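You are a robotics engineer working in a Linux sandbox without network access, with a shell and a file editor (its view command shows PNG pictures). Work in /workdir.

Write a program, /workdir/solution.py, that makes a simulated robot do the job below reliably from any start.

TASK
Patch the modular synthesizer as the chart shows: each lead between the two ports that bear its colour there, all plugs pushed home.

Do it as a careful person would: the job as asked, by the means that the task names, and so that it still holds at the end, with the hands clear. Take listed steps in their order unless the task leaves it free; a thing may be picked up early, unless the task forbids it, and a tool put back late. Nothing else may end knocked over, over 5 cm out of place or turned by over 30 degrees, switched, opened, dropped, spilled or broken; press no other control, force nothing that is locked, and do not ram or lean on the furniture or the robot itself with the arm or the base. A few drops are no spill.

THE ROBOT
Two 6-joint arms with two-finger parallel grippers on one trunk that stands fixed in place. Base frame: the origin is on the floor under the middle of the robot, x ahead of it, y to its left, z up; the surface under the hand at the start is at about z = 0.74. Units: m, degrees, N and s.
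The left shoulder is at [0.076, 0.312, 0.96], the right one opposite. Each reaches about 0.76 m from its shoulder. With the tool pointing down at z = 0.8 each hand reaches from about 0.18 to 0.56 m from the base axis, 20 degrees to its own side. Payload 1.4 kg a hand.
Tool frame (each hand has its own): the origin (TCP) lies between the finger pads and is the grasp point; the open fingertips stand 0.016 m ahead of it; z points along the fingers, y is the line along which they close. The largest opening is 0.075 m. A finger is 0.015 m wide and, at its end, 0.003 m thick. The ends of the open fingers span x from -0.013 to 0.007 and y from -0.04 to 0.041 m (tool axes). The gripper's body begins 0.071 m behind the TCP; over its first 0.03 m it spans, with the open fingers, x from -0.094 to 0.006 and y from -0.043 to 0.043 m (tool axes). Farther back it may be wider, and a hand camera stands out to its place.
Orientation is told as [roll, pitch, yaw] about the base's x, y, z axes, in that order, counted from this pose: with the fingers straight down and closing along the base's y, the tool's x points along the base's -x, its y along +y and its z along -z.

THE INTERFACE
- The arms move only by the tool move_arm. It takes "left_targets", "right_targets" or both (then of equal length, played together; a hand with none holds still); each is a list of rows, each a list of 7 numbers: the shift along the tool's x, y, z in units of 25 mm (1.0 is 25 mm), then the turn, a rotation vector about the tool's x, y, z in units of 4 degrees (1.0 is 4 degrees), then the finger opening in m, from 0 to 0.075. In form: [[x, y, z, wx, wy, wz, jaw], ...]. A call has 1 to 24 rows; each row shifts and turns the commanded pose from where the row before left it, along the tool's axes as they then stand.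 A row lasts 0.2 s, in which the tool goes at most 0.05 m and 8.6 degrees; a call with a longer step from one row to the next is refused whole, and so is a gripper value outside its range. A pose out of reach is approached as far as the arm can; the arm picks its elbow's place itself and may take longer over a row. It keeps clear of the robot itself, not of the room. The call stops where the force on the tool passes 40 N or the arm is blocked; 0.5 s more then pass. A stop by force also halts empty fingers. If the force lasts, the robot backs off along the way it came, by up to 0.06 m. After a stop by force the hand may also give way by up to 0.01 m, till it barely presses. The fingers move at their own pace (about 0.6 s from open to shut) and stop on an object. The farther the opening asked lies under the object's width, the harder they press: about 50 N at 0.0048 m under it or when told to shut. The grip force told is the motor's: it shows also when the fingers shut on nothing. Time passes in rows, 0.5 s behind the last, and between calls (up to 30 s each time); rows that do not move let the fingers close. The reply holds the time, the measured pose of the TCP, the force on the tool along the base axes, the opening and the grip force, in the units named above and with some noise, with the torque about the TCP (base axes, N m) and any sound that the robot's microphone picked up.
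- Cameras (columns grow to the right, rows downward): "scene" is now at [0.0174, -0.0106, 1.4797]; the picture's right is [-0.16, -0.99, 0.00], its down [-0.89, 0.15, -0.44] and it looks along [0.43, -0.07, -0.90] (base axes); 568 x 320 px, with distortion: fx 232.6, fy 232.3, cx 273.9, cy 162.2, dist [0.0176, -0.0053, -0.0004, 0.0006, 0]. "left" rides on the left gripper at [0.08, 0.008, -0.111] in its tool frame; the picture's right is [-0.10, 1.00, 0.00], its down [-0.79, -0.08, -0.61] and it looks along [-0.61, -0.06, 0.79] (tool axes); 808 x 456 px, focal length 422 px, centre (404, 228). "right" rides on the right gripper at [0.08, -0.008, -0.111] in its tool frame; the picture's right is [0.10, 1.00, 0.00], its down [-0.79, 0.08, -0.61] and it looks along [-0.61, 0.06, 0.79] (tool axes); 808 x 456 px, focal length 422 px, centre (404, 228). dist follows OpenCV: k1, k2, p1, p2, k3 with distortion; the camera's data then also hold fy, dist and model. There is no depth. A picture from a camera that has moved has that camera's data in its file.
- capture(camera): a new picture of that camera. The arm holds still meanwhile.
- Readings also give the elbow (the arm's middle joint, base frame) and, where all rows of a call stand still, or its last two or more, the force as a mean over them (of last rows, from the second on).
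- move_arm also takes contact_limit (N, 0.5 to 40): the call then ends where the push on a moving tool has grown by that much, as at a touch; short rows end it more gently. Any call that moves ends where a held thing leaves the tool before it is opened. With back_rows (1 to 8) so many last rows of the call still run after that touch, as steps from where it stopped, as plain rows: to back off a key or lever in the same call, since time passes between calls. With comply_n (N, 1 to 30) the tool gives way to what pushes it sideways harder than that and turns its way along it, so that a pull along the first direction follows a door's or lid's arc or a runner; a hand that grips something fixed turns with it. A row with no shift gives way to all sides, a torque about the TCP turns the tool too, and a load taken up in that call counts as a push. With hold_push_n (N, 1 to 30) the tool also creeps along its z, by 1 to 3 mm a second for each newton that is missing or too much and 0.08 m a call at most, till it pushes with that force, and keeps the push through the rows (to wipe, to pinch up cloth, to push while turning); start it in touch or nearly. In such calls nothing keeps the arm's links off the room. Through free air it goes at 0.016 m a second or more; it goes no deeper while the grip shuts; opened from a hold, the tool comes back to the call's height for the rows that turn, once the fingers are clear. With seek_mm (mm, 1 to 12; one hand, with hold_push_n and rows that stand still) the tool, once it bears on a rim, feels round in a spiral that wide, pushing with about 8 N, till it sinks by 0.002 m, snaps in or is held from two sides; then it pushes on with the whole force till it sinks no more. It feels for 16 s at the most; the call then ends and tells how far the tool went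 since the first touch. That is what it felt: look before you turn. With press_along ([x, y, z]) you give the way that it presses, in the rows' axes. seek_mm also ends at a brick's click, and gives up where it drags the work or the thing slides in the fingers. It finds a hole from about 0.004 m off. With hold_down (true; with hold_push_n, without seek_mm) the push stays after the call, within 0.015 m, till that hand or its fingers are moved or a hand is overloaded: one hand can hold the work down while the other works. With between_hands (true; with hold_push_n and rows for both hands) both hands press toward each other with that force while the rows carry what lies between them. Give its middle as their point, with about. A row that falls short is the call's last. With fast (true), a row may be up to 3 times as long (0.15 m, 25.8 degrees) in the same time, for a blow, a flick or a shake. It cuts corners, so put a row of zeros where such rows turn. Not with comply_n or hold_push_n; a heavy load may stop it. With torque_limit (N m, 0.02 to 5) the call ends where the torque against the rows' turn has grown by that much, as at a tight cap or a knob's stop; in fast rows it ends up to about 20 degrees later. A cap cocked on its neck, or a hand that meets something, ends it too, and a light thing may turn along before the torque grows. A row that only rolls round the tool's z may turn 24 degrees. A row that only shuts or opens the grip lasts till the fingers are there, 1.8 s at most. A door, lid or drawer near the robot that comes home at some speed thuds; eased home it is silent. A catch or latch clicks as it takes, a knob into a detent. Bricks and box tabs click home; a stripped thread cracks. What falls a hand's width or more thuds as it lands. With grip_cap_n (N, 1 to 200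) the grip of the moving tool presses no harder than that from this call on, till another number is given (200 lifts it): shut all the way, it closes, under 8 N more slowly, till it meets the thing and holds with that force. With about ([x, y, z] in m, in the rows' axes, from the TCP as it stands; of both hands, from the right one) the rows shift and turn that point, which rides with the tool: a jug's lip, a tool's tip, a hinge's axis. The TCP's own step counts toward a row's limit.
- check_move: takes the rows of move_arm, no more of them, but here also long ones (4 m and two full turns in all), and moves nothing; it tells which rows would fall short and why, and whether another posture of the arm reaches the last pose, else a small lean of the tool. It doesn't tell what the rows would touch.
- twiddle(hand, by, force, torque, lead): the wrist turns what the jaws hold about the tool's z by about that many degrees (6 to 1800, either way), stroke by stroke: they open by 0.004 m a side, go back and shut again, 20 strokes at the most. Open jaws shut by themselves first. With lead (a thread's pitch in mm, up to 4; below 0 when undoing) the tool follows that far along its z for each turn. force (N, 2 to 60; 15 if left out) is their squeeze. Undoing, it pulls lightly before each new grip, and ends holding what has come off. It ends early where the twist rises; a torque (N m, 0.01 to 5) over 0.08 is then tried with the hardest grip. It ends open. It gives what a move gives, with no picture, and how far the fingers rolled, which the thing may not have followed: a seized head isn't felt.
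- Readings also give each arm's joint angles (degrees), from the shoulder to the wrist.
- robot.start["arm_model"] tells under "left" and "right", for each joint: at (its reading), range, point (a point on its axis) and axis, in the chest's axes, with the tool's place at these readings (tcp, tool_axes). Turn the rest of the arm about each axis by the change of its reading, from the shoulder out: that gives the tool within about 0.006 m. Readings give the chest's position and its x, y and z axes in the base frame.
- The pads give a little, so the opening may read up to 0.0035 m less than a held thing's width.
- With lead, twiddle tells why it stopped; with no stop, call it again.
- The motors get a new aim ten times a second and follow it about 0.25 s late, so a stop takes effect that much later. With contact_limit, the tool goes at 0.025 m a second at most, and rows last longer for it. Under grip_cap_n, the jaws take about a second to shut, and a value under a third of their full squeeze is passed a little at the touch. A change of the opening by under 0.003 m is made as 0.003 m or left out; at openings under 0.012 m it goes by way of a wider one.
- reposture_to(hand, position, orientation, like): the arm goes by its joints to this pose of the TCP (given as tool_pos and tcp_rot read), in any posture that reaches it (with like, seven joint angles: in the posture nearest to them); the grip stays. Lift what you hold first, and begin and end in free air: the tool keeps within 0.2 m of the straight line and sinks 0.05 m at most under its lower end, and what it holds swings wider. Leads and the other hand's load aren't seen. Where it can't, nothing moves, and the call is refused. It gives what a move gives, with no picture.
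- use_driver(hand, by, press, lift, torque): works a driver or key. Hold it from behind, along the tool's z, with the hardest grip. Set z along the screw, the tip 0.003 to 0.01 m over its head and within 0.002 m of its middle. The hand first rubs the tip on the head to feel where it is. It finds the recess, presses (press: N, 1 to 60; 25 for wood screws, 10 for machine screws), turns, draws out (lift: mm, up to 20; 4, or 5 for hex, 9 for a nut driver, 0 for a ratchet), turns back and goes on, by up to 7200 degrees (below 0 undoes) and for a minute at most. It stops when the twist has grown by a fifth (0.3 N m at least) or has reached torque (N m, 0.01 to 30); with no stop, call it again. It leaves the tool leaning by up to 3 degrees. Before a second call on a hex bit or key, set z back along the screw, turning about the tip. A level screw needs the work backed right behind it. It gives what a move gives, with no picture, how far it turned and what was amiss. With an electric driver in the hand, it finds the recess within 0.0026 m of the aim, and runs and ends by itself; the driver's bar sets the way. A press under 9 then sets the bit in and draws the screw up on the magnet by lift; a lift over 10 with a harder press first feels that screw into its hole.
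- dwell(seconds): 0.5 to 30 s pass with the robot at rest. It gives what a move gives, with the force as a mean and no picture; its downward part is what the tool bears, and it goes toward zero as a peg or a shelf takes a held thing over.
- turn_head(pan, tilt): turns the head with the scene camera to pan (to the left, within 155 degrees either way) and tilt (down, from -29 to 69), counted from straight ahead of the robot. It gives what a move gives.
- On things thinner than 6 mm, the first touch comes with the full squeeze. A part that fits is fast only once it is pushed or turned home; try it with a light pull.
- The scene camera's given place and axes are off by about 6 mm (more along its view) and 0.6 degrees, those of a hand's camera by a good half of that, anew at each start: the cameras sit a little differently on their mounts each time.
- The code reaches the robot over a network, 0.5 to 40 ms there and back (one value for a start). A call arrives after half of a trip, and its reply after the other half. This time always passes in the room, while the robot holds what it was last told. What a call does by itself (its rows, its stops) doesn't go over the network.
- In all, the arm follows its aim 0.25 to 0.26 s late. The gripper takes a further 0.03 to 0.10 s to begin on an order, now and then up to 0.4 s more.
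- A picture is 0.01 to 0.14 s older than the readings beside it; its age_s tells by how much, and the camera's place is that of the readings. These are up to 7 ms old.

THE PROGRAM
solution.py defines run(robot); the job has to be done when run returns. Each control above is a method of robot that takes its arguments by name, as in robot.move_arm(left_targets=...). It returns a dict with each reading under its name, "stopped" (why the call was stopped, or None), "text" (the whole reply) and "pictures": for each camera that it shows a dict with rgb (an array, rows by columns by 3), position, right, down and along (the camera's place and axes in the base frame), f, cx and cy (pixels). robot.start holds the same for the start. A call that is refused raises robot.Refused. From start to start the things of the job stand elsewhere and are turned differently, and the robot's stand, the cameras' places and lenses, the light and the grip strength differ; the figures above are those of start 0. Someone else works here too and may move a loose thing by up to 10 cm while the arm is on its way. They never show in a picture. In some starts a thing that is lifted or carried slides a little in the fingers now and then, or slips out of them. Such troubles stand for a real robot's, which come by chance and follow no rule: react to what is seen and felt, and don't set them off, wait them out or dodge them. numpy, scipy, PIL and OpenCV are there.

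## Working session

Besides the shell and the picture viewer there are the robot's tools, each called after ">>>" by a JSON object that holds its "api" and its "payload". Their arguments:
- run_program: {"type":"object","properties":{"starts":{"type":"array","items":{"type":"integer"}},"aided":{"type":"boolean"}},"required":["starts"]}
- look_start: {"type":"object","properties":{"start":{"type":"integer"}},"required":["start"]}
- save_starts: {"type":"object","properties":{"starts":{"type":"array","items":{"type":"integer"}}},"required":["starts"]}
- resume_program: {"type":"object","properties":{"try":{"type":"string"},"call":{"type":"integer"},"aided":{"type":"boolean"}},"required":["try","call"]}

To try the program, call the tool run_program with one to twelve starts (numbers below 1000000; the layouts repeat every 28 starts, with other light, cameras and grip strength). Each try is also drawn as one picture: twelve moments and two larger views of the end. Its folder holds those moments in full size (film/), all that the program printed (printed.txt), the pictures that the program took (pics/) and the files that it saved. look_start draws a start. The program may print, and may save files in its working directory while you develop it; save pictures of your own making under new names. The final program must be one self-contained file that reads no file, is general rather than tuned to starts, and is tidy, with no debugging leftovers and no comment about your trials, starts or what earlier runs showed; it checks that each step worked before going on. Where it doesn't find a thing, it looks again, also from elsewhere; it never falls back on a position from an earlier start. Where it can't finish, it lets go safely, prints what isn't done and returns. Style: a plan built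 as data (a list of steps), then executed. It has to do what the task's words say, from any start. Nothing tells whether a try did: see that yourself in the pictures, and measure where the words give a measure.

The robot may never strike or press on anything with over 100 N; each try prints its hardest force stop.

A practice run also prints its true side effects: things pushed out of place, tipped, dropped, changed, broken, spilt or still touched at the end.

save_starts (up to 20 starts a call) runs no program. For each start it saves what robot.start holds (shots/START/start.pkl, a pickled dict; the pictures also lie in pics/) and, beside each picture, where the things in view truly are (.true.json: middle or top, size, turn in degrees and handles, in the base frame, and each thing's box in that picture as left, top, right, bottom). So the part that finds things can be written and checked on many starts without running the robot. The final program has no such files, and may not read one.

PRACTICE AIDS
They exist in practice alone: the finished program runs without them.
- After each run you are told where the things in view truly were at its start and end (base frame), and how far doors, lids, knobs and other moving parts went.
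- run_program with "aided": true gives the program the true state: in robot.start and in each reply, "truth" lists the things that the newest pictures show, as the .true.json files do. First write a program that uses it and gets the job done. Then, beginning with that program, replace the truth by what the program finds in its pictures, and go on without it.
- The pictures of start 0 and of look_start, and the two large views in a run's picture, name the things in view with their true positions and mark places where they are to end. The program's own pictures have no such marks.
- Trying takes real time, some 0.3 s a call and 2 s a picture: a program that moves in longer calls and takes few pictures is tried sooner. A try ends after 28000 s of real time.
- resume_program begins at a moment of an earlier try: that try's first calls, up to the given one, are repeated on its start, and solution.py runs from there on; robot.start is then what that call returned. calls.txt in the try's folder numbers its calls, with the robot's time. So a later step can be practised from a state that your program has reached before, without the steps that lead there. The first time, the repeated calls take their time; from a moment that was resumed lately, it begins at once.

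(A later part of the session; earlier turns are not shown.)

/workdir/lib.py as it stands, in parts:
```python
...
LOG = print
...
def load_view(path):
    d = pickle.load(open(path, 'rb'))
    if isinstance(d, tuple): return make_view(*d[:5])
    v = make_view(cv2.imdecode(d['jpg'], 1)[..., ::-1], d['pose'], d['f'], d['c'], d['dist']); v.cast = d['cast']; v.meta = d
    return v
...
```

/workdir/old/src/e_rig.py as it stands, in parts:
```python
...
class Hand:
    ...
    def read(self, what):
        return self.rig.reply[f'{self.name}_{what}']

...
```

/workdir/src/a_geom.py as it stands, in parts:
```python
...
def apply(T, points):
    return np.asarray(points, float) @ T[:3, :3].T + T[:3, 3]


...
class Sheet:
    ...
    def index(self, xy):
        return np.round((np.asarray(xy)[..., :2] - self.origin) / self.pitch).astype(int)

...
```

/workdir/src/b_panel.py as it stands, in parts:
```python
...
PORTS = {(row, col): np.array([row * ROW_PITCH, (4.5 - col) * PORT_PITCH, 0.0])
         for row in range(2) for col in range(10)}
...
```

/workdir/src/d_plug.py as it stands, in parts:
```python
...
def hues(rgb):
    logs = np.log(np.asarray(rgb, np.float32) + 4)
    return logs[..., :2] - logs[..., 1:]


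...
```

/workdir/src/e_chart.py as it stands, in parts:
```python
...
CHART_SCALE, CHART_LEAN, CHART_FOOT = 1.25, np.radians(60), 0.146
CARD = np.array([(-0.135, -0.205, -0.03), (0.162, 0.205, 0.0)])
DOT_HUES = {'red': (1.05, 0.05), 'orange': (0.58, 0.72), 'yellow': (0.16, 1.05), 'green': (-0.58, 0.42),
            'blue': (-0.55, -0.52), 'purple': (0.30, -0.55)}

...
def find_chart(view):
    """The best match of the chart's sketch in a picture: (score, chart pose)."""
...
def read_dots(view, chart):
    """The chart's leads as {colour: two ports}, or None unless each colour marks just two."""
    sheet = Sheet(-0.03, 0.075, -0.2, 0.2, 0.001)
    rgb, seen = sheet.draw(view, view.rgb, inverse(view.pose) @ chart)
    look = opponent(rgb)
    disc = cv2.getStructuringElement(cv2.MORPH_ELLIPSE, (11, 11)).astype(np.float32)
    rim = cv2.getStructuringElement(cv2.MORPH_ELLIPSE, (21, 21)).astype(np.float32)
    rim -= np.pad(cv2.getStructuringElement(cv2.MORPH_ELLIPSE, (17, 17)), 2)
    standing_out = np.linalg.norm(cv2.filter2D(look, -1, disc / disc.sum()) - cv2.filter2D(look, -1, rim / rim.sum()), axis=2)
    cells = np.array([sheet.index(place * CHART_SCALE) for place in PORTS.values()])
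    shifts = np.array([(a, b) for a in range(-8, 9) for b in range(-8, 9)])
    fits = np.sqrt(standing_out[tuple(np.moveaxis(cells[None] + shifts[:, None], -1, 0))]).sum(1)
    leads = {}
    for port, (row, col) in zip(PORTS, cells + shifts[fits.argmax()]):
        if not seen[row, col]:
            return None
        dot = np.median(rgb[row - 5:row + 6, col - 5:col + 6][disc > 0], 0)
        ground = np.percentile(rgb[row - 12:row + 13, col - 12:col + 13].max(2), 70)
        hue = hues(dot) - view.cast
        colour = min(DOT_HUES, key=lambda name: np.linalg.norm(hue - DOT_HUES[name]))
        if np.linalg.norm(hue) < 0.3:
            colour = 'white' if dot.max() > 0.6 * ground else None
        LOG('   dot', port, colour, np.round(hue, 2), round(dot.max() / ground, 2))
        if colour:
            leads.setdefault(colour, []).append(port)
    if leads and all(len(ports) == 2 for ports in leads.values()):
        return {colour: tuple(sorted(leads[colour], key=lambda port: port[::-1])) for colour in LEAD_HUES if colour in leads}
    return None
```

```bash
cd /workdir && cat src/g_job.py dev.py lib.py x1.py mk.sh last.py crop.py
```

```text
# ---------------------------------------------------------------- the job

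PICK_SLANT, SEAT_SLANT, STEEPEST_SEAT = 57.0, 20.0, 36.0
JACK_TOP = 0.0005           # where a plug's nose is when it is home, over the panel


class Job:
    def __init__(self, robot):
        self.rig = Rig(robot)
        self.hands = self.rig.hands
        self.leads = {}         # colour: its two ports, from the chart
        self.seated = {}        # port: colour

    @property
    def panel(self):
        return self.rig.calibration.panel()

    def port(self, port, panel=None):
        return apply(self.panel if panel is None else panel, PORTS[port])

    def rest_pose(self, hand):
        return frame(tool_axes(0, -10, 0), (0.27, 0.40 * hand.side, 1.0))

    def rest(self, *hands):
        self.rig.travel({hand: self.rest_pose(hand) for hand in hands or self.hands})

    # ------------------------------------------------------------ getting to know the scene

    def calibrate(self):
        """Finds the panel, and learns from it how each hand and its camera truly stand."""
        rig = self.rig
        for hand in self.hands:
            hand.jaw = OPEN
        rig.move({hand: [frame(tool_axes(0, 0, 0), (0.25, 0.45 * hand.side, 1.02))] for hand in self.hands})
        scene = rig.picture('scene')
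        rig.calibration.place_panel(find_panel_roughly(scene)[1])
        rig.chart = stood_on_table(find_chart(scene)[1], scene.pose[:3, 3])
        for hand in self.hands[::-1]:
            views = []
            for y, distance, bearing, dip in ((0, .28, 0, 56), (-.05, .22, -35, 55), (.06, .2, -80, 62),
                                              (0, .24, -10, 42), (.05, .22, 20, 60)):
                hand.go(hand.aimed_at(apply(self.panel, (0.03, y * hand.side, 0)), distance, bearing * hand.side, dip))
                views.append(hand.look())
                rig.sight_panel(hand, views[-1], find_panel_roughly(views[0])[1] if len(views) == 1 else None)
            hand.cast = colour_cast(views[0], self.panel)
            LOG('cast', hand.cast)
            tips = find_finger_tips(views, hand.link.camera, hand.width) or []
            rig.calibration.tips[hand.name] = [(corner, (uv - views[0].c) / views[0].f) for corner, uv in tips]
            rig.calibration.fit()
            self.rest(hand)

    def read_chart(self):
        rig = self.rig
        for hand, distance in ((self.hands[1], 0.40), (self.hands[0], 0.40), (self.hands[1], 0.46), (self.hands[0], 0.35)):
            hand.jaw = 0.0
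            aim = apply(rig.chart, (0.07, 0, 0))
            rig.travel(rig.choose({hand: hand.aimed_at(aim, distance, -12 * hand.side, dip)} for dip in (24, 18, 12)))
            view = hand.look()
            score, chart = find_chart(view)
            KEEP(rig, view, 'chart')
            leads = read_dots(view, chart) if score > 0.5 else None
            LOG('chart', round(score, 2), leads)
            self.rest(hand)
            if leads:
                self.leads, rig.chart = leads, stood_on_table(chart, view.pose[:3, 3])
                return
        raise Trouble('the chart cannot be read')

    # ------------------------------------------------------------ fetching a lead

    def level(self, point):
        """The height of a plug's axis if it lies at this place."""
        over_case = box_distance(CASE[:, :2], apply(inverse(self.panel), point)[:2]) < 0
        return PANEL_Z + RADIUS if over_case else TABLE_Z + 0.013

    def loose_plugs(self, view, colour):
        plugs = []
        for score, plug in spot_plugs(view, colour, self.level):
            plug, support = fit_plug([view], colour, plug, lying_at(plug[0][2], 0.002))
            LOG('   plug', round(score, 2), support, np.round(middle(plug), 4), np.round(plug[1], 2))
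            if score > 0.7 and support[0] > 25:
                plugs.append(plug)
        KEEP(self.rig, view, 'loose_' + colour, *plugs)
        return plugs

    def pick_up(self, colour):
        rig = self.rig
        for hand in self.hands if colour in ('red', 'orange', 'blue') else self.hands[::-1]:
            hand.jaw = 0.03
            rig.travel({hand: hand.aimed_at(apply(self.panel, (0.02, 0.27 * hand.side, -0.034)), 0.33, 0, 70),
                        hand.other: self.rest_pose(hand.other)})
            plugs = self.loose_plugs(hand.look(), colour)
            if plugs:
                break
        else:
            raise Trouble(f'the {colour} lead is not to be seen')
        hold = hold_at(PICK_SLANT)
        plug = min(plugs, key=lambda p: abs(p[0][0] - 0.35))
        grasp = gripping((plug[0], unit(plug[1] * (1, 1, 0))), hold, -UP)
        for height in (0.07, 0.018):
            rig.travel({hand: lifted(grasp, height)})
            plugs = self.loose_plugs(hand.look(), colour)
            if not plugs:
                raise Trouble(f'the {colour} plug is no longer there')
            plug = min(plugs, key=lambda p: np.linalg.norm(middle(p) - middle(plug)))
            grasp = gripping((plug[0], unit(plug[1] * (1, 1, 0))), hold, -UP)
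        hand.go(lifted(grasp, 0.012))
        hand.settle(lifted(grasp, 0.012), 0.001, 2)
        hand.shift(-UP * 0.022, 0.002, contact_limit=6)
        self.close_on(hand, hold)
        hand.go(lifted(grasp, 0.03), lifted(grasp, 0.18))

    def close_on(self, hand, hold):
        hand.grip(0.0, grip_cap_n=200)
        if not 0.0075 < hand.width < 0.0125:
            hand.grip(0.03)
            raise Trouble('the fingers did not close on the plug')
        hand.held = hold

    def take_free_end(self, colour, holder):
        """Lets the lead hang from one hand and takes its other plug with the other."""
        rig, taker, side = self.rig, holder.other, holder.side
        axes = tool_axes(0, -60, -30 * side) @ turn(UP * np.radians(-90 * side))
        here = holder.pose[:3, 3]
        high = frame(axes, (0.35, 0.15 * side, 1.22))
        holder.go(frame(axes, (*(here[:2] * 0.8 + high[:2, 3] * 0.2), 1.13)), high, step=0.025)
        tail = -axes @ holder.held[1]
        around = holder.pose[:3, 3] + tail * 0.055 - UP * 0.305
        views = []
        taker.jaw = 0.04
        for bearing, dip in ((35, 24), (85, 20)):
            rig.travel({taker: taker.aimed_at(around + UP * 0.015, 0.25, bearing * side, dip)})
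            rig.call('dwell', seconds=1.0)
            views.append(taker.look())
        score, plug = find_hanging(views, colour, around)
        plug, support = fit_plug(views, colour, plug, hanging)
        LOG('   hanging', round(score, 2), support, np.round(plug[0] - around, 3), np.round(plug[1], 2))
        for view in views: KEEP(rig, view, 'hang_' + colour, plug)
        if score < 0.5:
            raise Trouble('the hanging plug is not to be seen')
        hold, heading = hold_at(PICK_SLANT), compass(60 * side)
        taker.go(frame(p=-0.04 * heading) @ gripping(plug, hold, heading))
        views.append(taker.look())
        plug, support = fit_plug(views, colour, plug, hanging)
        LOG('   hanging', support, np.round(plug[0] - around, 3), np.round(plug[1], 2))
        KEEP(rig, views[-1], 'hang_' + colour, plug)
        grasp = gripping(plug, hold, heading)
        taker.go(grasp, step=0.012)
        taker.settle(grasp, 0.001, 3)
        self.close_on(taker, hold)

    # ------------------------------------------------------------ turning plugs in the fingers

    def wall_pose(self, hand, hold, y, depth, panel):
        """The tool pose that has the pin's tip so deep in the case's back wall."""
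        axes = panel[:3, :3] @ tool_axes(0, -17, -8 * hand.side)
        return frame(axes, apply(panel, (CASE[1, 0] + 0.0017 - depth, y, -0.012)) - axes @ tip_of(hold))

    def swivel(self, colour):
        """Presses the pins against the case's back wall, lightly held, till the plugs lie nearly along the fingers."""
        rig = self.rig
        hands = [hand for hand in self.hands if hand.held is not None]
        middle_y = -self.panel[1, 3] * 0.5
        places = {hand: middle_y + 0.075 * hand.side for hand in hands}

        def poses(slant, depth, height=0.0):
            return {hand: lifted(self.wall_pose(hand, swivelled(hand.held, slant or slant_of(hand.held)), places[hand], depth,
                                                panels[hand]), height) for hand in hands}

        panels = {hand: self.panel for hand in hands}
        rig.move({hand: [frame(p=(-0.08, 0, 0.06)) @ pose, pose] for hand, pose in poses(None, -0.012, 0.09).items()})
        for hand in hands:
            view = hand.look()
            seen = rig.sight_panel(hand, view)
            KEEP(rig, view, 'wall_' + colour, carried(view.pose @ inverse(hand.link.camera_in_tool()), hand.held))
            panels[hand] = self.panel if seen is None else seen
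        CHECKPOINT(self, 'wall')
        rig.move({hand: [pose] for hand, pose in poses(None, -0.008).items()}, step=0.015)
        for hand in hands:
            hand.grip(0.0, grip_cap_n=3)
        slants = np.linspace(PICK_SLANT, SEAT_SLANT, 5)
        path = [poses(slant, depth) for slant, depth in zip(slants, (0.002, 0.007, 0.009, 0.009, 0.009))]
        rig.move({hand: [p[hand] for p in path] for hand in hands}, step=0.003, contact_limit=25)
        for hand in hands:
            goal = poses(SEAT_SLANT, 0.002)[hand]
            LOG('   short', np.round(apply(inverse(panels[hand]), hand.pose[:3, 3]) - apply(inverse(panels[hand]), goal[:3, 3]), 4))
            hand.grip(0.0, grip_cap_n=200)
            hand.held = swivelled(hand.held, SEAT_SLANT)
        rig.move({hand: [poses(None, -0.01)[hand], poses(None, -0.01, 0.09)[hand]] for hand in hands})

    # ------------------------------------------------------------ plugging in

    def upright(self, hand, nose, heading):
        return gripping((nose, -UP), hand.held, compass(heading))

    def stations(self, hand, port):
        """Poses for a hand over a port, and for the other hand to watch it from the side."""
        other, side, spot = hand.other, hand.side, self.port(port)
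        for heading in (35, 50, 20, 65):
            over = self.upright(hand, spot + UP * 0.026, -heading * side)
            for apart, ahead, bearing in ((0.15, 0, 45), (0.17, 0, 45), (0.15, 0.03, 60), (0.17, -0.03, 40)):
                yield {hand: over, other: frame(tool_axes(0, -18, bearing * side), spot + (ahead, -apart * side, 0.09))}

    def measure(self, hand, colour, tag):
        """Looks at the held plug over the panel with both cameras, and learns the hold. Gives the panel's pose for this hand."""
        rig = self.rig
        own, side = hand.look(), hand.other.look()
        panel = rig.sight_panel(hand, own)
        if rig.sight_panel(hand.other, side) is None or panel is None:
            raise Trouble('the panel is not to be seen')
        tool, hold = own.pose @ inverse(hand.link.camera_in_tool()), hand.held
        fingers = [behind_fingers(tool, hand.width),
                   behind_fingers(side.pose @ inverse(hand.other.link.camera_in_tool()), hand.other.width)]

        def doubts(nose, way):
            now = carried(inverse(tool), (nose, way))
            return np.r_[(middle(now) - middle(hold)) / (0.003, 0.001, 0.003), (now[1] - hold[1]) / (0.2, 0.03, 0.2)]

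        plug, support = fit_plug([own, side], colour, carried(tool, hold), doubts,
                                 lambda view, points: fingers[0](view, points) | fingers[1](view, points))
        hand.held = carried(inverse(tool), plug)
        LOG('   hold', hand.name, np.round(hand.held[0] * 1000, 1), round(slant_of(hand.held), 1), round(hand.held[1][1], 3), support)
        for view in (own, side): KEEP(rig, view, f'{tag}_{colour}', plug)
        return panel

    def seat(self, colour, hand, port):
        rig = self.rig
        station = rig.choose(self.stations(hand, port))
        heading = np.degrees(np.arctan2(*station[hand][1::-1, 2]))
        rig.move({h: [lifted(pose, 0.07 if h is hand else 0.03), pose] for h, pose in station.items()})
        CHECKPOINT(self, 'over')
        for attempt in range(4):
            spot = self.port(port, self.measure(hand, colour, 'seat'))
            error = tip_of(carried(hand.pose, hand.held)) - spot
            LOG('   tip - port', np.round(error * 1000, 1), np.round(carried(hand.pose, hand.held)[1], 2))
            if attempt and np.linalg.norm(error[:2]) < 0.001:
                break
            goal = self.upright(hand, spot + UP * (PIN + 0.005), heading)
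            if attempt == 0:
                hand.go(goal)
            hand.settle(goal)

        def height():
            return carried(hand.pose, hand.held)[0][2] - spot[2]

        hand.shift(-UP * (height() + 0.002), 0.002, contact_limit=8)
        LOG('   nose', round(height() * 1000, 1), np.round((tip_of(carried(hand.pose, hand.held)) - spot) * 1000, 1))
        if height() > PIN - 0.004:
            raise Trouble('the pin has missed the port')
        reply = hand.send([[0.0] * 7] * 10, hold_push_n=18, press_along=[float(v) for v in hand.held[1]])
        hand.resync()
        LOG('   nose', round(height() * 1000, 1), 'snap' in reply['text'])
        self.seated[port] = colour
        self.let_go(hand)

    def let_go(self, hand):
        hand.shift(UP * 0.001)
        hand.held = None
        hand.grip(0.02)
        hand.go(hand.pose @ frame(p=(0.004, 0, -0.03)), lifted(hand.pose @ frame(p=(0.03, 0, -0.06)), 0.02))

    def patch(self, colour):
        self.pick_up(colour)
        CHECKPOINT(self, 'picked')
        self.take_free_end(colour, next(hand for hand in self.hands if hand.held is not None))
        CHECKPOINT(self, 'taken')
        self.swivel(colour)
        CHECKPOINT(self, 'turned')
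        for hand, port in zip(self.hands, self.leads[colour]):
            self.seat(colour, hand, port)
            CHECKPOINT(self, 'seated')
import pickle, time, os
_log = None
def LOG(*a):
    global _log
    if _log is None: _log = open('log.txt', 'w')
    print(*a, file=_log, flush=True)
class Counted:
    def __init__(self, robot, n=0): self._r = robot; self.n = n; self.start = robot.start; self.Refused = robot.Refused; self.shots = 0
    def __getattr__(self, k):
        f = getattr(self._r, k)
        def g(**kw):
            r = f(**kw); self.n += 1
            if k == 'capture':
                LOG(f'#{self.n} capture', kw['camera'])
            elif 'time' in r:
                hs = [h for h in HANDS if h + '_targets' in kw]
                extra = [l[:80] for l in r['text'].split('\n') if not l.startswith(('left', 'right', 'chest', 'head', 'time', 'stopped'))]
                LOG(f'#{self.n} {k} t={r["time"]}', {a: b for a, b in kw.items() if 'targets' not in a and a != 'press_along'} or '',
                    *[f"{h[0].upper()} {len(kw[h + '_targets'])} {r[h + '_tool_pos']} F{r[h + '_ft_force']} w{r[h + '_gripper_width']}/{r[h + '_gripper_force']}" for h in hs], (r['stopped'] or '')[:110], extra or '')
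            return r
        return g
def KEEP(rig, view, tag, *plugs):
    """saves a view with its pose and plugs for later study"""
    name = f'v{rig.robot.n:04d}_{tag}'
    ok, png = cv2.imencode('.jpg', view.rgb[..., ::-1], [1, 97])
    pickle.dump(dict(jpg=png, pose=view.pose, f=view.f, c=view.c, dist=view.dist, cast=view.cast, plugs=plugs,
                     tools=[(h.pose, h.width) for h in rig.hands], cams=[h.link.camera_in_tool() for h in rig.hands],
                     panel=rig.calibration.panel() if rig.calibration.rough else None), open(name + '.pkl', 'wb'))
def CHECKPOINT(job, name):
    rig = job.rig; robot = rig.robot; rig.robot = None; sheet = rig.panel.sheet; rig.panel.sheet = None; reply = rig.reply
    rig.reply = {k: v for k, v in reply.items() if k != 'pictures'}
    import io
    class P(pickle.Pickler):
        def reducer_override(self, o):
            if isinstance(o, type) and globals().get(o.__name__) is o: return str, ('CLS' + o.__name__,)
            return NotImplemented
    def flat(o): return {k: v for k, v in o.__dict__.items()}
    st = dict(n=robot.n, start={k: v for k, v in robot.start.items()}, reply=rig.reply, chart=rig.chart,
              hands=[({k: v for k, v in flat(h).items() if k not in ('rig', 'link')}, flat(h.link)) for h in rig.hands],
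              cal={k: v for k, v in flat(rig.calibration).items() if k != 'linkages'}, panel={k: v for k, v in flat(rig.panel).items() if k != 'sheet'},
              job={k: v for k, v in flat(job).items() if k not in ('rig', 'hands')})
    st['start'] = dict(st['start'], pictures={k: dict(p, rgb=p['rgb'][:8, :8]) for k, p in st['start']['pictures'].items()})
    pickle.dump(st, open(f'ck_{robot.n}_{name}.pkl', 'wb')); LOG('CHECKPOINT', name, robot.n)
    rig.robot, rig.panel.sheet, rig.reply = robot, sheet, reply
def restore(robot, path):
    st = pickle.load(open(path, 'rb'))
    r = Counted(robot, st['n']); r.start = st['start']; job = Job(r); rig = job.rig; rig.reply = st['reply']; rig.chart = st['chart']
    for h, (d, l) in zip(rig.hands, st['hands']): h.__dict__.update(d); h.link.__dict__.update(l)
    rig.calibration.__dict__.update(st['cal']); rig.panel.__dict__.update(st['panel']); job.__dict__.update(st['job'])
    return job
def draw_plug(view, plug, im=None, col=(255, 0, 255), S=1):
    im = view.rgb.copy() if im is None else im
    off, _, s = outline(view.pose[:3, 3], *plug)
    for uv in view.project(np.vstack([plug[0] + s[:, None] * plug[1] + off, tip_of(plug)])):
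        if np.all(np.abs(uv) < 5000): cv2.circle(im, tuple(np.round((uv + .5) * S - .5).astype(int).tolist()), 1, col, -1)
    return im
import glob, pickle
src = ''.join(open(f).read() for f in sorted(glob.glob('/workdir/src/*.py'))) + open('/workdir/dev.py').read()
exec(src)
LOG = print
def KEEP(*a): pass
np.set_printoptions(precision=3, suppress=True, linewidth=170)
class Fake:
    Refused = Exception; start = None
def make_view(rgb, pose, f, c, dist):
    d = dict(rgb=rgb, right=pose[:3, 0], down=pose[:3, 1], along=pose[:3, 2], position=pose[:3, 3], f=f[0], fy=f[1], cx=c[0] + .5, cy=c[1] + .5)
    if dist is not None: d['dist'] = dist
    return View(d)
def load_view(path):
    d = pickle.load(open(path, 'rb'))
    if isinstance(d, tuple): return make_view(*d[:5])
    v = make_view(cv2.imdecode(d['jpg'], 1)[..., ::-1], d['pose'], d['f'], d['c'], d['dist']); v.cast = d['cast']; v.meta = d
    return v
def old_job(s):
    st = pickle.load(open(f'/workdir/runs/024_start{s}/ck_survey.pkl', 'rb')); r = Fake(); r.start = st['start']; job = Job(r); rig = job.rig; rig.reply = st['reply']
    for h in rig.hands: h.link.__dict__.update(st['hands'][h.name][2]); h.commanded = h.told
    rig.calibration.__dict__.update(st['cal']); rig.panel.__dict__.update(st['panel'])
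    v = load_view(f'/workdir/runs/024_start{s}/scene.pkl'); rig.chart = stood_on_table(find_chart(v)[1], v.pose[:3, 3])
    return job

def run(robot):
    job = Job(Counted(robot))
    job.calibrate(); job.read_chart(); CHECKPOINT(job, 'ready')
    for colour in ('red', 'orange'):
        job.patch(colour)
        job.rest(); job.rig.picture('scene')
#!/bin/bash
cat src/*.py dev.py "$@" > solution.py
import sys,glob
from mont import mont
run=sys.argv[1]; fs=sorted(glob.glob(f'runs/{run}/pics/*.png'),key=lambda f:int(f.split('/')[-1].split('_')[0]))
sel=sys.argv[2]
fs=eval(f'fs[{sel}]') if ':' in sel else [f for f in fs if int(f.split('/')[-1].split('_')[0]) in eval(f'[{sel}]')]
mont(fs,int(sys.argv[3]),'view/a.png',float(sys.argv[4]))
import sys,cv2,numpy as np
# usage: crop.py scale cols file:x,y,w,h ...
S=float(sys.argv[1]); cols=int(sys.argv[2]); ims=[]
for a in sys.argv[3:]:
    f,b=a.rsplit(':',1); x,y,w,h=map(int,b.split(','))
    im=cv2.imread(f if f.startswith(('/','view','runs','shots')) else 'runs/'+f)[max(y,0):y+h,max(x,0):x+w]
    ims.append(cv2.resize(im,None,fx=S,fy=S,interpolation=cv2.INTER_CUBIC))
H=max(i.shape[0] for i in ims); W=max(i.shape[1] for i in ims)
ims=[np.pad(i,((0,H-i.shape[0]+2),(0,W-i.shape[1]+2),(0,0))) for i in ims]
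while len(ims)%cols: ims.append(0*ims[0])
cv2.imwrite('view/a.png',np.vstack([np.hstack(ims[i:i+cols]) for i in range(0,len(ims),cols)]))
```

```bash
cd /workdir && ls runs/026_start0 && cat > t2.py <<'E'
from lib import *
ims=[]
for f in sorted(glob.glob('runs/026_start0/v*_chart.pkl')):
    v=load_view(f); ims.append(v.rgb[...,::-1])
cv2.imwrite('view/a.png',np.vstack([np.hstack(ims[:2]),np.hstack(ims[2:4])]))
E
python3 t2.py
```

```text
calls.txt
film
film.png
log.txt
pics
printed.txt
solution.py
v0026_chart.pkl
v0029_chart.pkl
v0032_chart.pkl
v0035_chart.pkl
```

View /workdir/view/a.png

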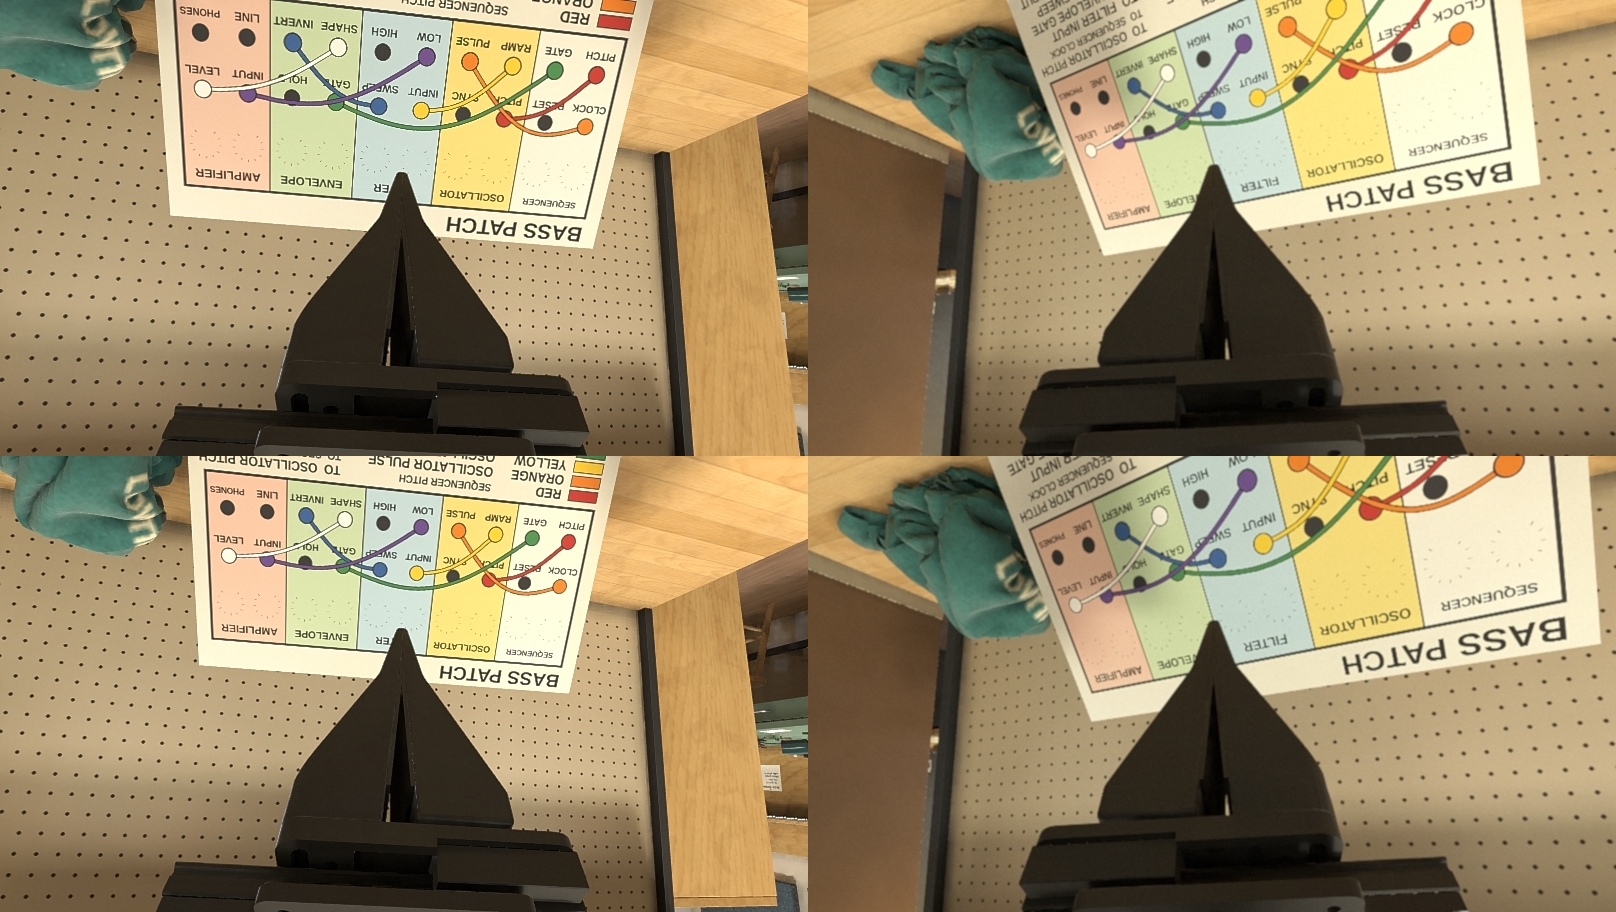

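```bash
cd /workdir && python3 - <<'E'
import re
p='src/e_chart.py'; s=open(p).read()
a=s.index("        dot = np.median(rgb[row - 5"); b=s.index("    if leads and all(")
s=s[:a]+'''        dot = rgb[row - 6:row + 7, col - 6:col + 7][disc > 0]
        light = dot.max(1) / np.percentile(rgb[row - 12:row + 13, col - 12:col + 13].max(2), 70)
        hue = hues(dot) - view.cast
        tinted = np.linalg.norm(hue, axis=1) > 0.3
        nearest = np.linalg.norm(hue[:, None] - list(DOT_HUES.values()), axis=2).argmin(1)
        votes = {name: (tinted & (nearest == k)).sum() for k, name in enumerate(DOT_HUES)}
        votes.update({'white': (~tinted & (light > 0.8)).sum(), 'black': (~tinted & (light < 0.45)).sum()})
        colour = max(votes, key=votes.get)
        LOG('   dot', port, sorted(((int(n), c) for c, n in votes.items()), reverse=True)[:2])
        if colour != 'black':
            leads.setdefault(colour, []).append(port)
'''+s[b:]
s=s.replace("MORPH_ELLIPSE, (11, 11))","MORPH_ELLIPSE, (13, 13))")
s=s.replace("""DOT_HUES = {'red': (1.05, 0.05), 'orange': (0.58, 0.72), 'yellow': (0.16, 1.05), 'green': (-0.58, 0.42),
            'blue': (-0.55, -0.52), 'purple': (0.30, -0.55)}""","""DOT_HUES = {'red': (0.98, 0.08), 'orange': (0.53, 0.82), 'yellow': (0.13, 1.05), 'green': (-0.53, 0.45),
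            'blue': (-0.42, -0.45), 'purple': (0.27, -0.54)}""")
open(p,'w').write(s)
E
cat > t2.py <<'E'
import lib
from lib import *
out=[]
def L(*a): out.append(a)
lib.LOG=L
def test(v,name):
    out.clear()
    sc,ch=find_chart(v); r=read_dots(v,ch)
    m=sorted((o[2][0][0]-o[2][1][0],o[1],o[2]) for o in out)[:2]
    print(name,round(sc,2),'ok' if r and len(r)==7 else r,m)
for f in sorted(glob.glob('runs/026_start0/v*_chart.pkl')): test(load_view(f),f[-14:])
for s in (0,2,5,8,11,15,17,25):
    for k in (0,1):
        v=load_view(f'runs/024_start{s}/chart{k}.pkl')
        test(v,f'{s} {k}')
E
python3 t2.py
```

```text
0026_chart.pkl 0.74 ok [(19, (0, 9), [(64, 'black'), (45, 'white')]), (19, (1, 2), [(70, 'red'), (51, 'orange')])]
0029_chart.pkl 0.74 None []
0032_chart.pkl 0.75 ok [(21, (1, 2), [(71, 'red'), (50, 'orange')]), (25, (0, 9), [(65, 'black'), (40, 'white')])]
0035_chart.pkl 0.65 None []
0 0 0.62 None [(4, (1, 8), [(4, 'white'), (0, 'yellow')]), (27, (1, 6), [(57, 'green'), (30, 'purple')])]
0 1 0.65 None [(13, (1, 0), [(67, 'black'), (54, 'orange')]), (36, (1, 6), [(66, 'green'), (30, 'purple')])]
2 0 0.62 None [(17, (1, 9), [(60, 'black'), (43, 'white')]), (34, (1, 6), [(66, 'green'), (32, 'purple')])]
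2 1 0.55 None [(24, (1, 1), [(24, 'white'), (0, 'yellow')]), (31, (1, 6), [(67, 'green'), (36, 'purple')])]
5 0 0.69 None [(5, (0, 9), [(54, 'white'), (49, 'black')]), (22, (0, 8), [(62, 'black'), (40, 'white')])]
5 1 0.74 None [(3, (1, 0), [(42, 'black'), (39, 'orange')]), (9, (0, 9), [(59, 'white'), (50, 'black')])]
8 0 0.65 None [(16, (1, 6), [(50, 'green'), (34, 'purple')]), (50, (1, 8), [(78, 'purple'), (28, 'white')])]
8 1 0.68 None [(41, (0, 9), [(71, 'black'), (30, 'purple')]), (48, (1, 8), [(77, 'purple'), (29, 'white')])]
11 0 0.65 None [(33, (1, 2), [(77, 'red'), (44, 'orange')]), (34, (1, 6), [(57, 'green'), (23, 'black')])]
11 1 0.52 None [(16, (0, 4), [(17, 'purple'), (1, 'white')]), (30, (1, 6), [(58, 'green'), (28, 'purple')])]
15 0 0.67 None [(19, (1, 8), [(57, 'purple'), (38, 'white')]), (29, (0, 9), [(66, 'black'), (37, 'white')])]
15 1 0.71 None [(31, (1, 2), [(76, 'red'), (45, 'orange')]), (35, (1, 6), [(63, 'green'), (28, 'purple')])]
17 0 0.63 None [(31, (1, 2), [(76, 'red'), (45, 'orange')]), (41, (0, 6), [(74, 'black'), (33, 'white')])]
17 1 0.64 None [(32, (1, 6), [(65, 'green'), (33, 'purple')]), (38, (1, 8), [(67, 'purple'), (29, 'white')])]
25 0 0.62 None [(8, (1, 8), [(14, 'white'), (6, 'purple')]), (29, (1, 6), [(56, 'green'), (27, 'purple')])]
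25 1 0.69 None [(23, (1, 2), [(72, 'red'), (49, 'orange')]), (37, (1, 6), [(66, 'green'), (29, 'purple')])]
```

```bash
cd /workdir && python3 - <<'E'
p='src/e_chart.py'; s=open(p).read()
a=s.index("    cells = np.array([sheet.index"); b=s.index("        if not seen[row, col]")
s=s[:a]+'''    places = np.array(list(PORTS.values()))[:, :2] * CHART_SCALE
    shifts, skews = np.mgrid[-8:9, -8:9].reshape(2, -1).T * sheet.pitch, np.mgrid[-4:5, -4:5].reshape(2, -1).T * 0.008
    cells = sheet.index(places + shifts[:, None, None] + skews[:, None] * places[:, 1:]).reshape(-1, len(PORTS), 2)
    fits = np.sqrt(standing_out[cells[..., 0], cells[..., 1]]).sum(1)
    leads = {}
    for port, (row, col) in zip(PORTS, cells[fits.argmax()]):
'''+s[b:]
open(p,'w').write(s)
p='src/g_job.py'; s=open(p).read()
s=s.replace("aim = apply(rig.chart, (0.07, 0, 0))","aim = apply(rig.chart, (0.045, 0, 0))")
s=s.replace("((self.hands[1], 0.40), (self.hands[0], 0.40), (self.hands[1], 0.46), (self.hands[0], 0.35))","((self.hands[1], 0.40), (self.hands[0], 0.44), (self.hands[1], 0.46), (self.hands[0], 0.38))")
open(p,'w').write(s)
E
python3 t2.py; ./mk.sh x1.py
```

```text
0026_chart.pkl 0.74 ok [(27, (1, 2), [(74, 'red'), (47, 'orange')]), (37, (1, 7), [(77, 'black'), (40, 'purple')])]
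0029_chart.pkl 0.74 None []
0032_chart.pkl 0.75 ok [(13, (1, 2), [(67, 'red'), (54, 'orange')]), (30, (1, 6), [(55, 'green'), (25, 'black')])]
0035_chart.pkl 0.65 None []
0 0 0.62 None [(11, (1, 2), [(66, 'red'), (55, 'orange')]), (34, (1, 6), [(62, 'green'), (28, 'purple')])]
0 1 0.65 None [(39, (1, 2), [(80, 'red'), (41, 'orange')]), (41, (1, 6), [(69, 'green'), (28, 'purple')])]
2 0 0.62 None [(34, (1, 6), [(66, 'green'), (32, 'purple')]), (36, (1, 7), [(74, 'black'), (38, 'purple')])]
2 1 0.55 None [(32, (1, 6), [(67, 'green'), (35, 'purple')]), (43, (1, 7), [(82, 'black'), (39, 'purple')])]
5 0 0.69 None [(12, (1, 7), [(12, 'white'), (0, 'yellow')]), (19, (1, 2), [(70, 'red'), (51, 'orange')])]
5 1 0.74 None [(8, (1, 0), [(51, 'black'), (43, 'orange')]), (15, (1, 2), [(68, 'red'), (53, 'orange')])]
8 0 0.65 None [(19, (1, 2), [(70, 'red'), (51, 'orange')]), (21, (1, 6), [(54, 'green'), (33, 'purple')])]
8 1 0.68 None [(23, (1, 7), [(69, 'black'), (46, 'purple')]), (29, (1, 2), [(75, 'red'), (46, 'orange')])]
11 0 0.65 None [(9, (1, 2), [(65, 'red'), (56, 'orange')]), (34, (1, 6), [(57, 'green'), (23, 'black')])]
11 1 0.52 None [(13, (0, 4), [(19, 'purple'), (6, 'white')]), (35, (1, 6), [(61, 'green'), (26, 'purple')])]
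15 0 0.67 None [(35, (1, 2), [(78, 'red'), (43, 'orange')]), (37, (1, 6), [(61, 'green'), (24, 'purple')])]
15 1 0.71 None [(19, (0, 0), [(29, 'white'), (10, 'red')]), (26, (1, 7), [(69, 'black'), (43, 'purple')])]
17 0 0.63 None [(33, (1, 2), [(77, 'red'), (44, 'orange')]), (55, (1, 3), [(88, 'black'), (33, 'green')])]
17 1 0.64 None [(27, (1, 7), [(67, 'black'), (40, 'purple')]), (31, (1, 2), [(76, 'red'), (45, 'orange')])]
25 0 0.62 None [(3, (1, 8), [(6, 'purple'), (3, 'white')]), (39, (1, 7), [(76, 'black'), (37, 'purple')])]
25 1 0.69 None [(13, (1, 2), [(67, 'red'), (54, 'orange')]), (37, (1, 6), [(66, 'green'), (29, 'purple')])]
```

>>> {"api": "run_program", "payload": {"starts": [0], "aided": false}}

```text
start 0: the program crashed; ended at 76 s after 53 calls; force stops 0; side effects: red patch a is still touched; red patch b is still touched; picture: runs/027_start0/film.png
truly, at the start (base frame, m): red patch lead middle [0.325, 0.353, 0.751]; red plug middle [0.306, 0.256, 0.754], turned 31.0 degrees; red plug middle [0.344, 0.256, 0.754], turned 89.0 degrees; orange patch lead middle [0.398, 0.353, 0.751]; orange plug middle [0.378, 0.256, 0.754], turned 38.0 degrees; orange plug middle [0.416, 0.256, 0.754], turned 161.0 degrees; yellow patch lead middle [0.36, -0.352, 0.751]; yellow plug middle [0.34, -0.256, 0.754], turned 92.0 degrees; yellow plug middle [0.378, -0.256, 0.754], turned 144.0 degrees; green patch lead middle [0.43, -0.352, 0.751]; green plug middle [0.41, -0.255, 0.754], turned 165.0 degrees; green plug middle [0.448, -0.255, 0.754], turned 21.0 degrees; blue patch lead middle [0.254, 0.353, 0.751]; blue plug middle [0.234, 0.256, 0.754], turned 37.0 degrees; blue plug middle [0.272, 0.256, 0.754], turned 50.0 degrees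; purple patch lead middle [0.22, -0.353, 0.751]
truly, at the end (base frame, m): red patch lead middle [0.425, 0.172, 1.069]; red plug middle [0.392, 0.13, 0.926], turned 139.0 degrees; red plug middle [0.4, 0.113, 1.154], turned -177.0 degrees; orange patch lead middle [0.398, 0.353, 0.751]; orange plug middle [0.378, 0.256, 0.755], turned 119.0 degrees; orange plug middle [0.416, 0.256, 0.754], turned 160.0 degrees; yellow plug middle [0.34, -0.256, 0.754], turned 92.0 degrees; yellow plug middle [0.378, -0.256, 0.754], turned 144.0 degrees; green plug middle [0.41, -0.255, 0.754], turned 165.0 degrees; blue patch lead middle [0.254, 0.353, 0.751]; blue plug middle [0.234, 0.256, 0.754], turned 38.0 degrees; blue plug middle [0.272, 0.256, 0.754], turned 64.0 degrees; purple patch lead middle [0.22, -0.353, 0.751]; purple plug middle [0.2, -0.257, 0.754], turned 92.0 degrees; purple plug middle [0.238, -0.257, 0.754], turned 144.0 degrees; white plug middle [0.27, -0.256, 0.754], turned 165.0 degrees
Traceback (most recent call last):
  File "solution.py", line 1354, in run
    job.patch(colour)
    ~~~~~~~~~^^^^^^^^
  File "solution.py", line 1288, in patch
    self.swivel(colour)
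    ~~~~~~~~~~~^^^^^^^^
  File "solution.py", line 1192, in swivel
    rig.move({hand: [frame(p=(-0.08, 0, 0.06)) @ pose, pose] for hand, pose in poses(None, -0.012, 0.09).items()})
    ~~~~~~~~^^^^^^^^^^^^^^^^^^^^^^^^^^^^^^^^^^^^^^^^^^^^^^^^^^^^^^^^^^^^^^^^^^^^^^^^^^^^^^^^^^^^^^^^^^^^^^^^^^^^^^
  File "solution.py", line 981, in move
    raise Trouble('a move was stopped or fell short')
<run_path>.Trouble: a move was stopped or fell short
```

```bash
cd /workdir && grep -v '   dot' runs/027_start0/log.txt | sed -n '/^chart/,$p' | cut -c1-220
```

```text
chart 0.71 {'red': ((0, 0), (1, 2)), 'orange': ((1, 0), (0, 3)), 'yellow': ((0, 2), (1, 4)), 'green': ((0, 1), (1, 6)), 'blue': ((1, 5), (0, 7)), 'purple': ((0, 4), (1, 8)), 'white': ((0, 6), (1, 9))}
   travel 0.129 [1]
#27 move_arm t=43.4  R 12 [0.2766, -0.4016, 0.9977] F[3.1, -1.7, 1.0] w0.0/37.1  
   arrived [[1.5, 0.3]]
CHECKPOINT ready 27
   travel 0.16 [1, 1]
#28 move_arm t=44.9  L 5 [0.3262, 0.2599, 0.9423] F[-4.1, 0.6, -1.7] w0.0302/0.2 R 5 [0.2763, -0.4019, 0.9976] F[1.8, -1.1, 0.9] w0.0/37.6  
   arrived [[0.8, 0.6], [1.3, 0.4]]
#29 capture left
   plug 0.94 [40] [0.3335 0.2607 0.7528] [ 0.01 -1.    0.  ]
   plug 0.94 [40] [0.2952 0.2602 0.7529] [ 0.01 -1.    0.  ]
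   plug 0.68 [21] [0.3341 0.2719 0.7529] [0.14 0.99 0.  ]
   travel 0.067 [1]
#30 move_arm t=48.4  L 13 [0.3392, 0.2678, 0.8294] F[1.6, -0.7, 0.1] w0.0302/0.0  
   arrived [[1.9, 0.6]]
#31 capture left
   plug 0.94 [40] [0.3347 0.2628 0.7527] [ 0.01 -1.    0.  ]
   plug 0.7 [28] [0.2963 0.2625 0.7527] [ 0.01 -1.    0.  ]
   travel 0.015 [1]
#32 move_arm t=49.5  L 2 [0.34, 0.2689, 0.7758] F[-0.3, -0.2, 0.9] w0.0302/0.1  
   arrived [[1.1, 0.5]]
#33 capture left
   plug 0.92 [40] [0.3344 0.263  0.7523] [ 0.01 -1.    0.  ]
   plug 0.91 [36] [0.296  0.2627 0.7527] [ 0.02 -1.    0.  ]
#34 move_arm t=50.6  L 1 [0.3394, 0.2694, 0.7695] F[-0.1, -1.0, 0.8] w0.0302/0.0  
   arrived [[1.4, 0.4]]
   settle [ 1. -1.  0.] 0.4
#35 move_arm t=51.4  L 1 [0.3395, 0.2681, 0.7696] F[0.2, -0.1, 0.7] w0.0302/0.0  
   settle [ 0.9  0.2 -0. ] 0.4
#36 move_arm t=53.2 {'contact_limit': 6} L 12 [0.3401, 0.2667, 0.7636] F[0.3, -0.3, 0.2] w0.0303/0.2 stopped in row 7 (left hand): the force on the tool changed by as much as was asked; the commanded pose now li 
#37 move_arm t=54.1 {'grip_cap_n': 200} L 1 [0.3411, 0.2665, 0.7635] F[-0.4, 0.8, 0.2] w0.0096/50.2  
#38 move_arm t=55.9  L 6 [0.3437, 0.2688, 0.9376] F[1.1, 0.5, -1.7] w0.0096/49.7  
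   arrived [[2.1, 0.3]]
CHECKPOINT picked 38
#39 move_arm t=59.4  L 15 [0.3578, 0.1464, 1.2297] F[-1.4, -0.7, -2.3] w0.0096/50.0  
   arrived [[3.7, 0.8]]
   travel 0.0 [1]
#40 move_arm t=63.8  R 19 [0.2779, 0.1495, 1.011] F[-0.8, -4.7, -2.3] w0.04/0.2  
   arrived [[3.5, 0.4]]
#41 dwell t=65.3 {'seconds': 1.0}  
#42 capture right
   travel 0.0 [1]
#43 move_arm t=67.3  R 7 [0.3442, 0.0981, 1.0036] F[2.4, 3.3, 0.7] w0.04/0.2  
   arrived [[4.7, 0.9]]
#44 dwell t=68.8 {'seconds': 1.0}  
#45 capture right
   hanging 0.85 [39, 28] [ 0.011  0.005 -0.003] [ 0.   -0.05 -1.  ]
#46 move_arm t=70.5  R 4 [0.3473, 0.1595, 0.9464] F[-0.5, -1.3, 2.3] w0.04/0.1  
   arrived [[3.6, 0.3]]
#47 capture right
   hanging [39, 25, 0] [ 0.011  0.004 -0.003] [-0.01 -0.05 -1.  ]
#48 move_arm t=72.1  R 4 [0.3681, 0.1944, 0.9468] F[-2.4, -4.1, -0.6] w0.04/0.1  
   arrived [[3.5, 0.4]]
   settle [-3.4  0.7  0.5] 0.4
#49 move_arm t=72.8  R 1 [0.3662, 0.1952, 0.9471] F[1.4, 1.4, -0.2] w0.04/0.0  
   settle [-1.5 -0.   0.2] 0.4
#50 move_arm t=73.5  R 1 [0.3647, 0.1956, 0.9462] F[1.2, 2.6, -0.2] w0.04/0.1  
   settle [ 0.  -0.4  1.1] 0.3
#51 move_arm t=74.3  R 1 [0.3649, 0.195, 0.946] F[0.0, -0.2, -1.2] w0.04/0.1  
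#52 move_arm t=75.2 {'grip_cap_n': 200} R 1 [0.3646, 0.1942, 0.9457] F[1.4, 2.3, -0.9] w0.0095/50.2  
CHECKPOINT taken 52
#53 move_arm t=76.4  L 15 [0.388, 0.1168, 1.1752] F[2.7, -2.0, 2.0] w0.0096/50.2 R 15 [0.3848, 0.1193, 0.9381] F[-0.4, 2.8, 0.1] w0.0094/49.9  
   arrived [[290.3, 68.7], [217.5, 49.4]]
```

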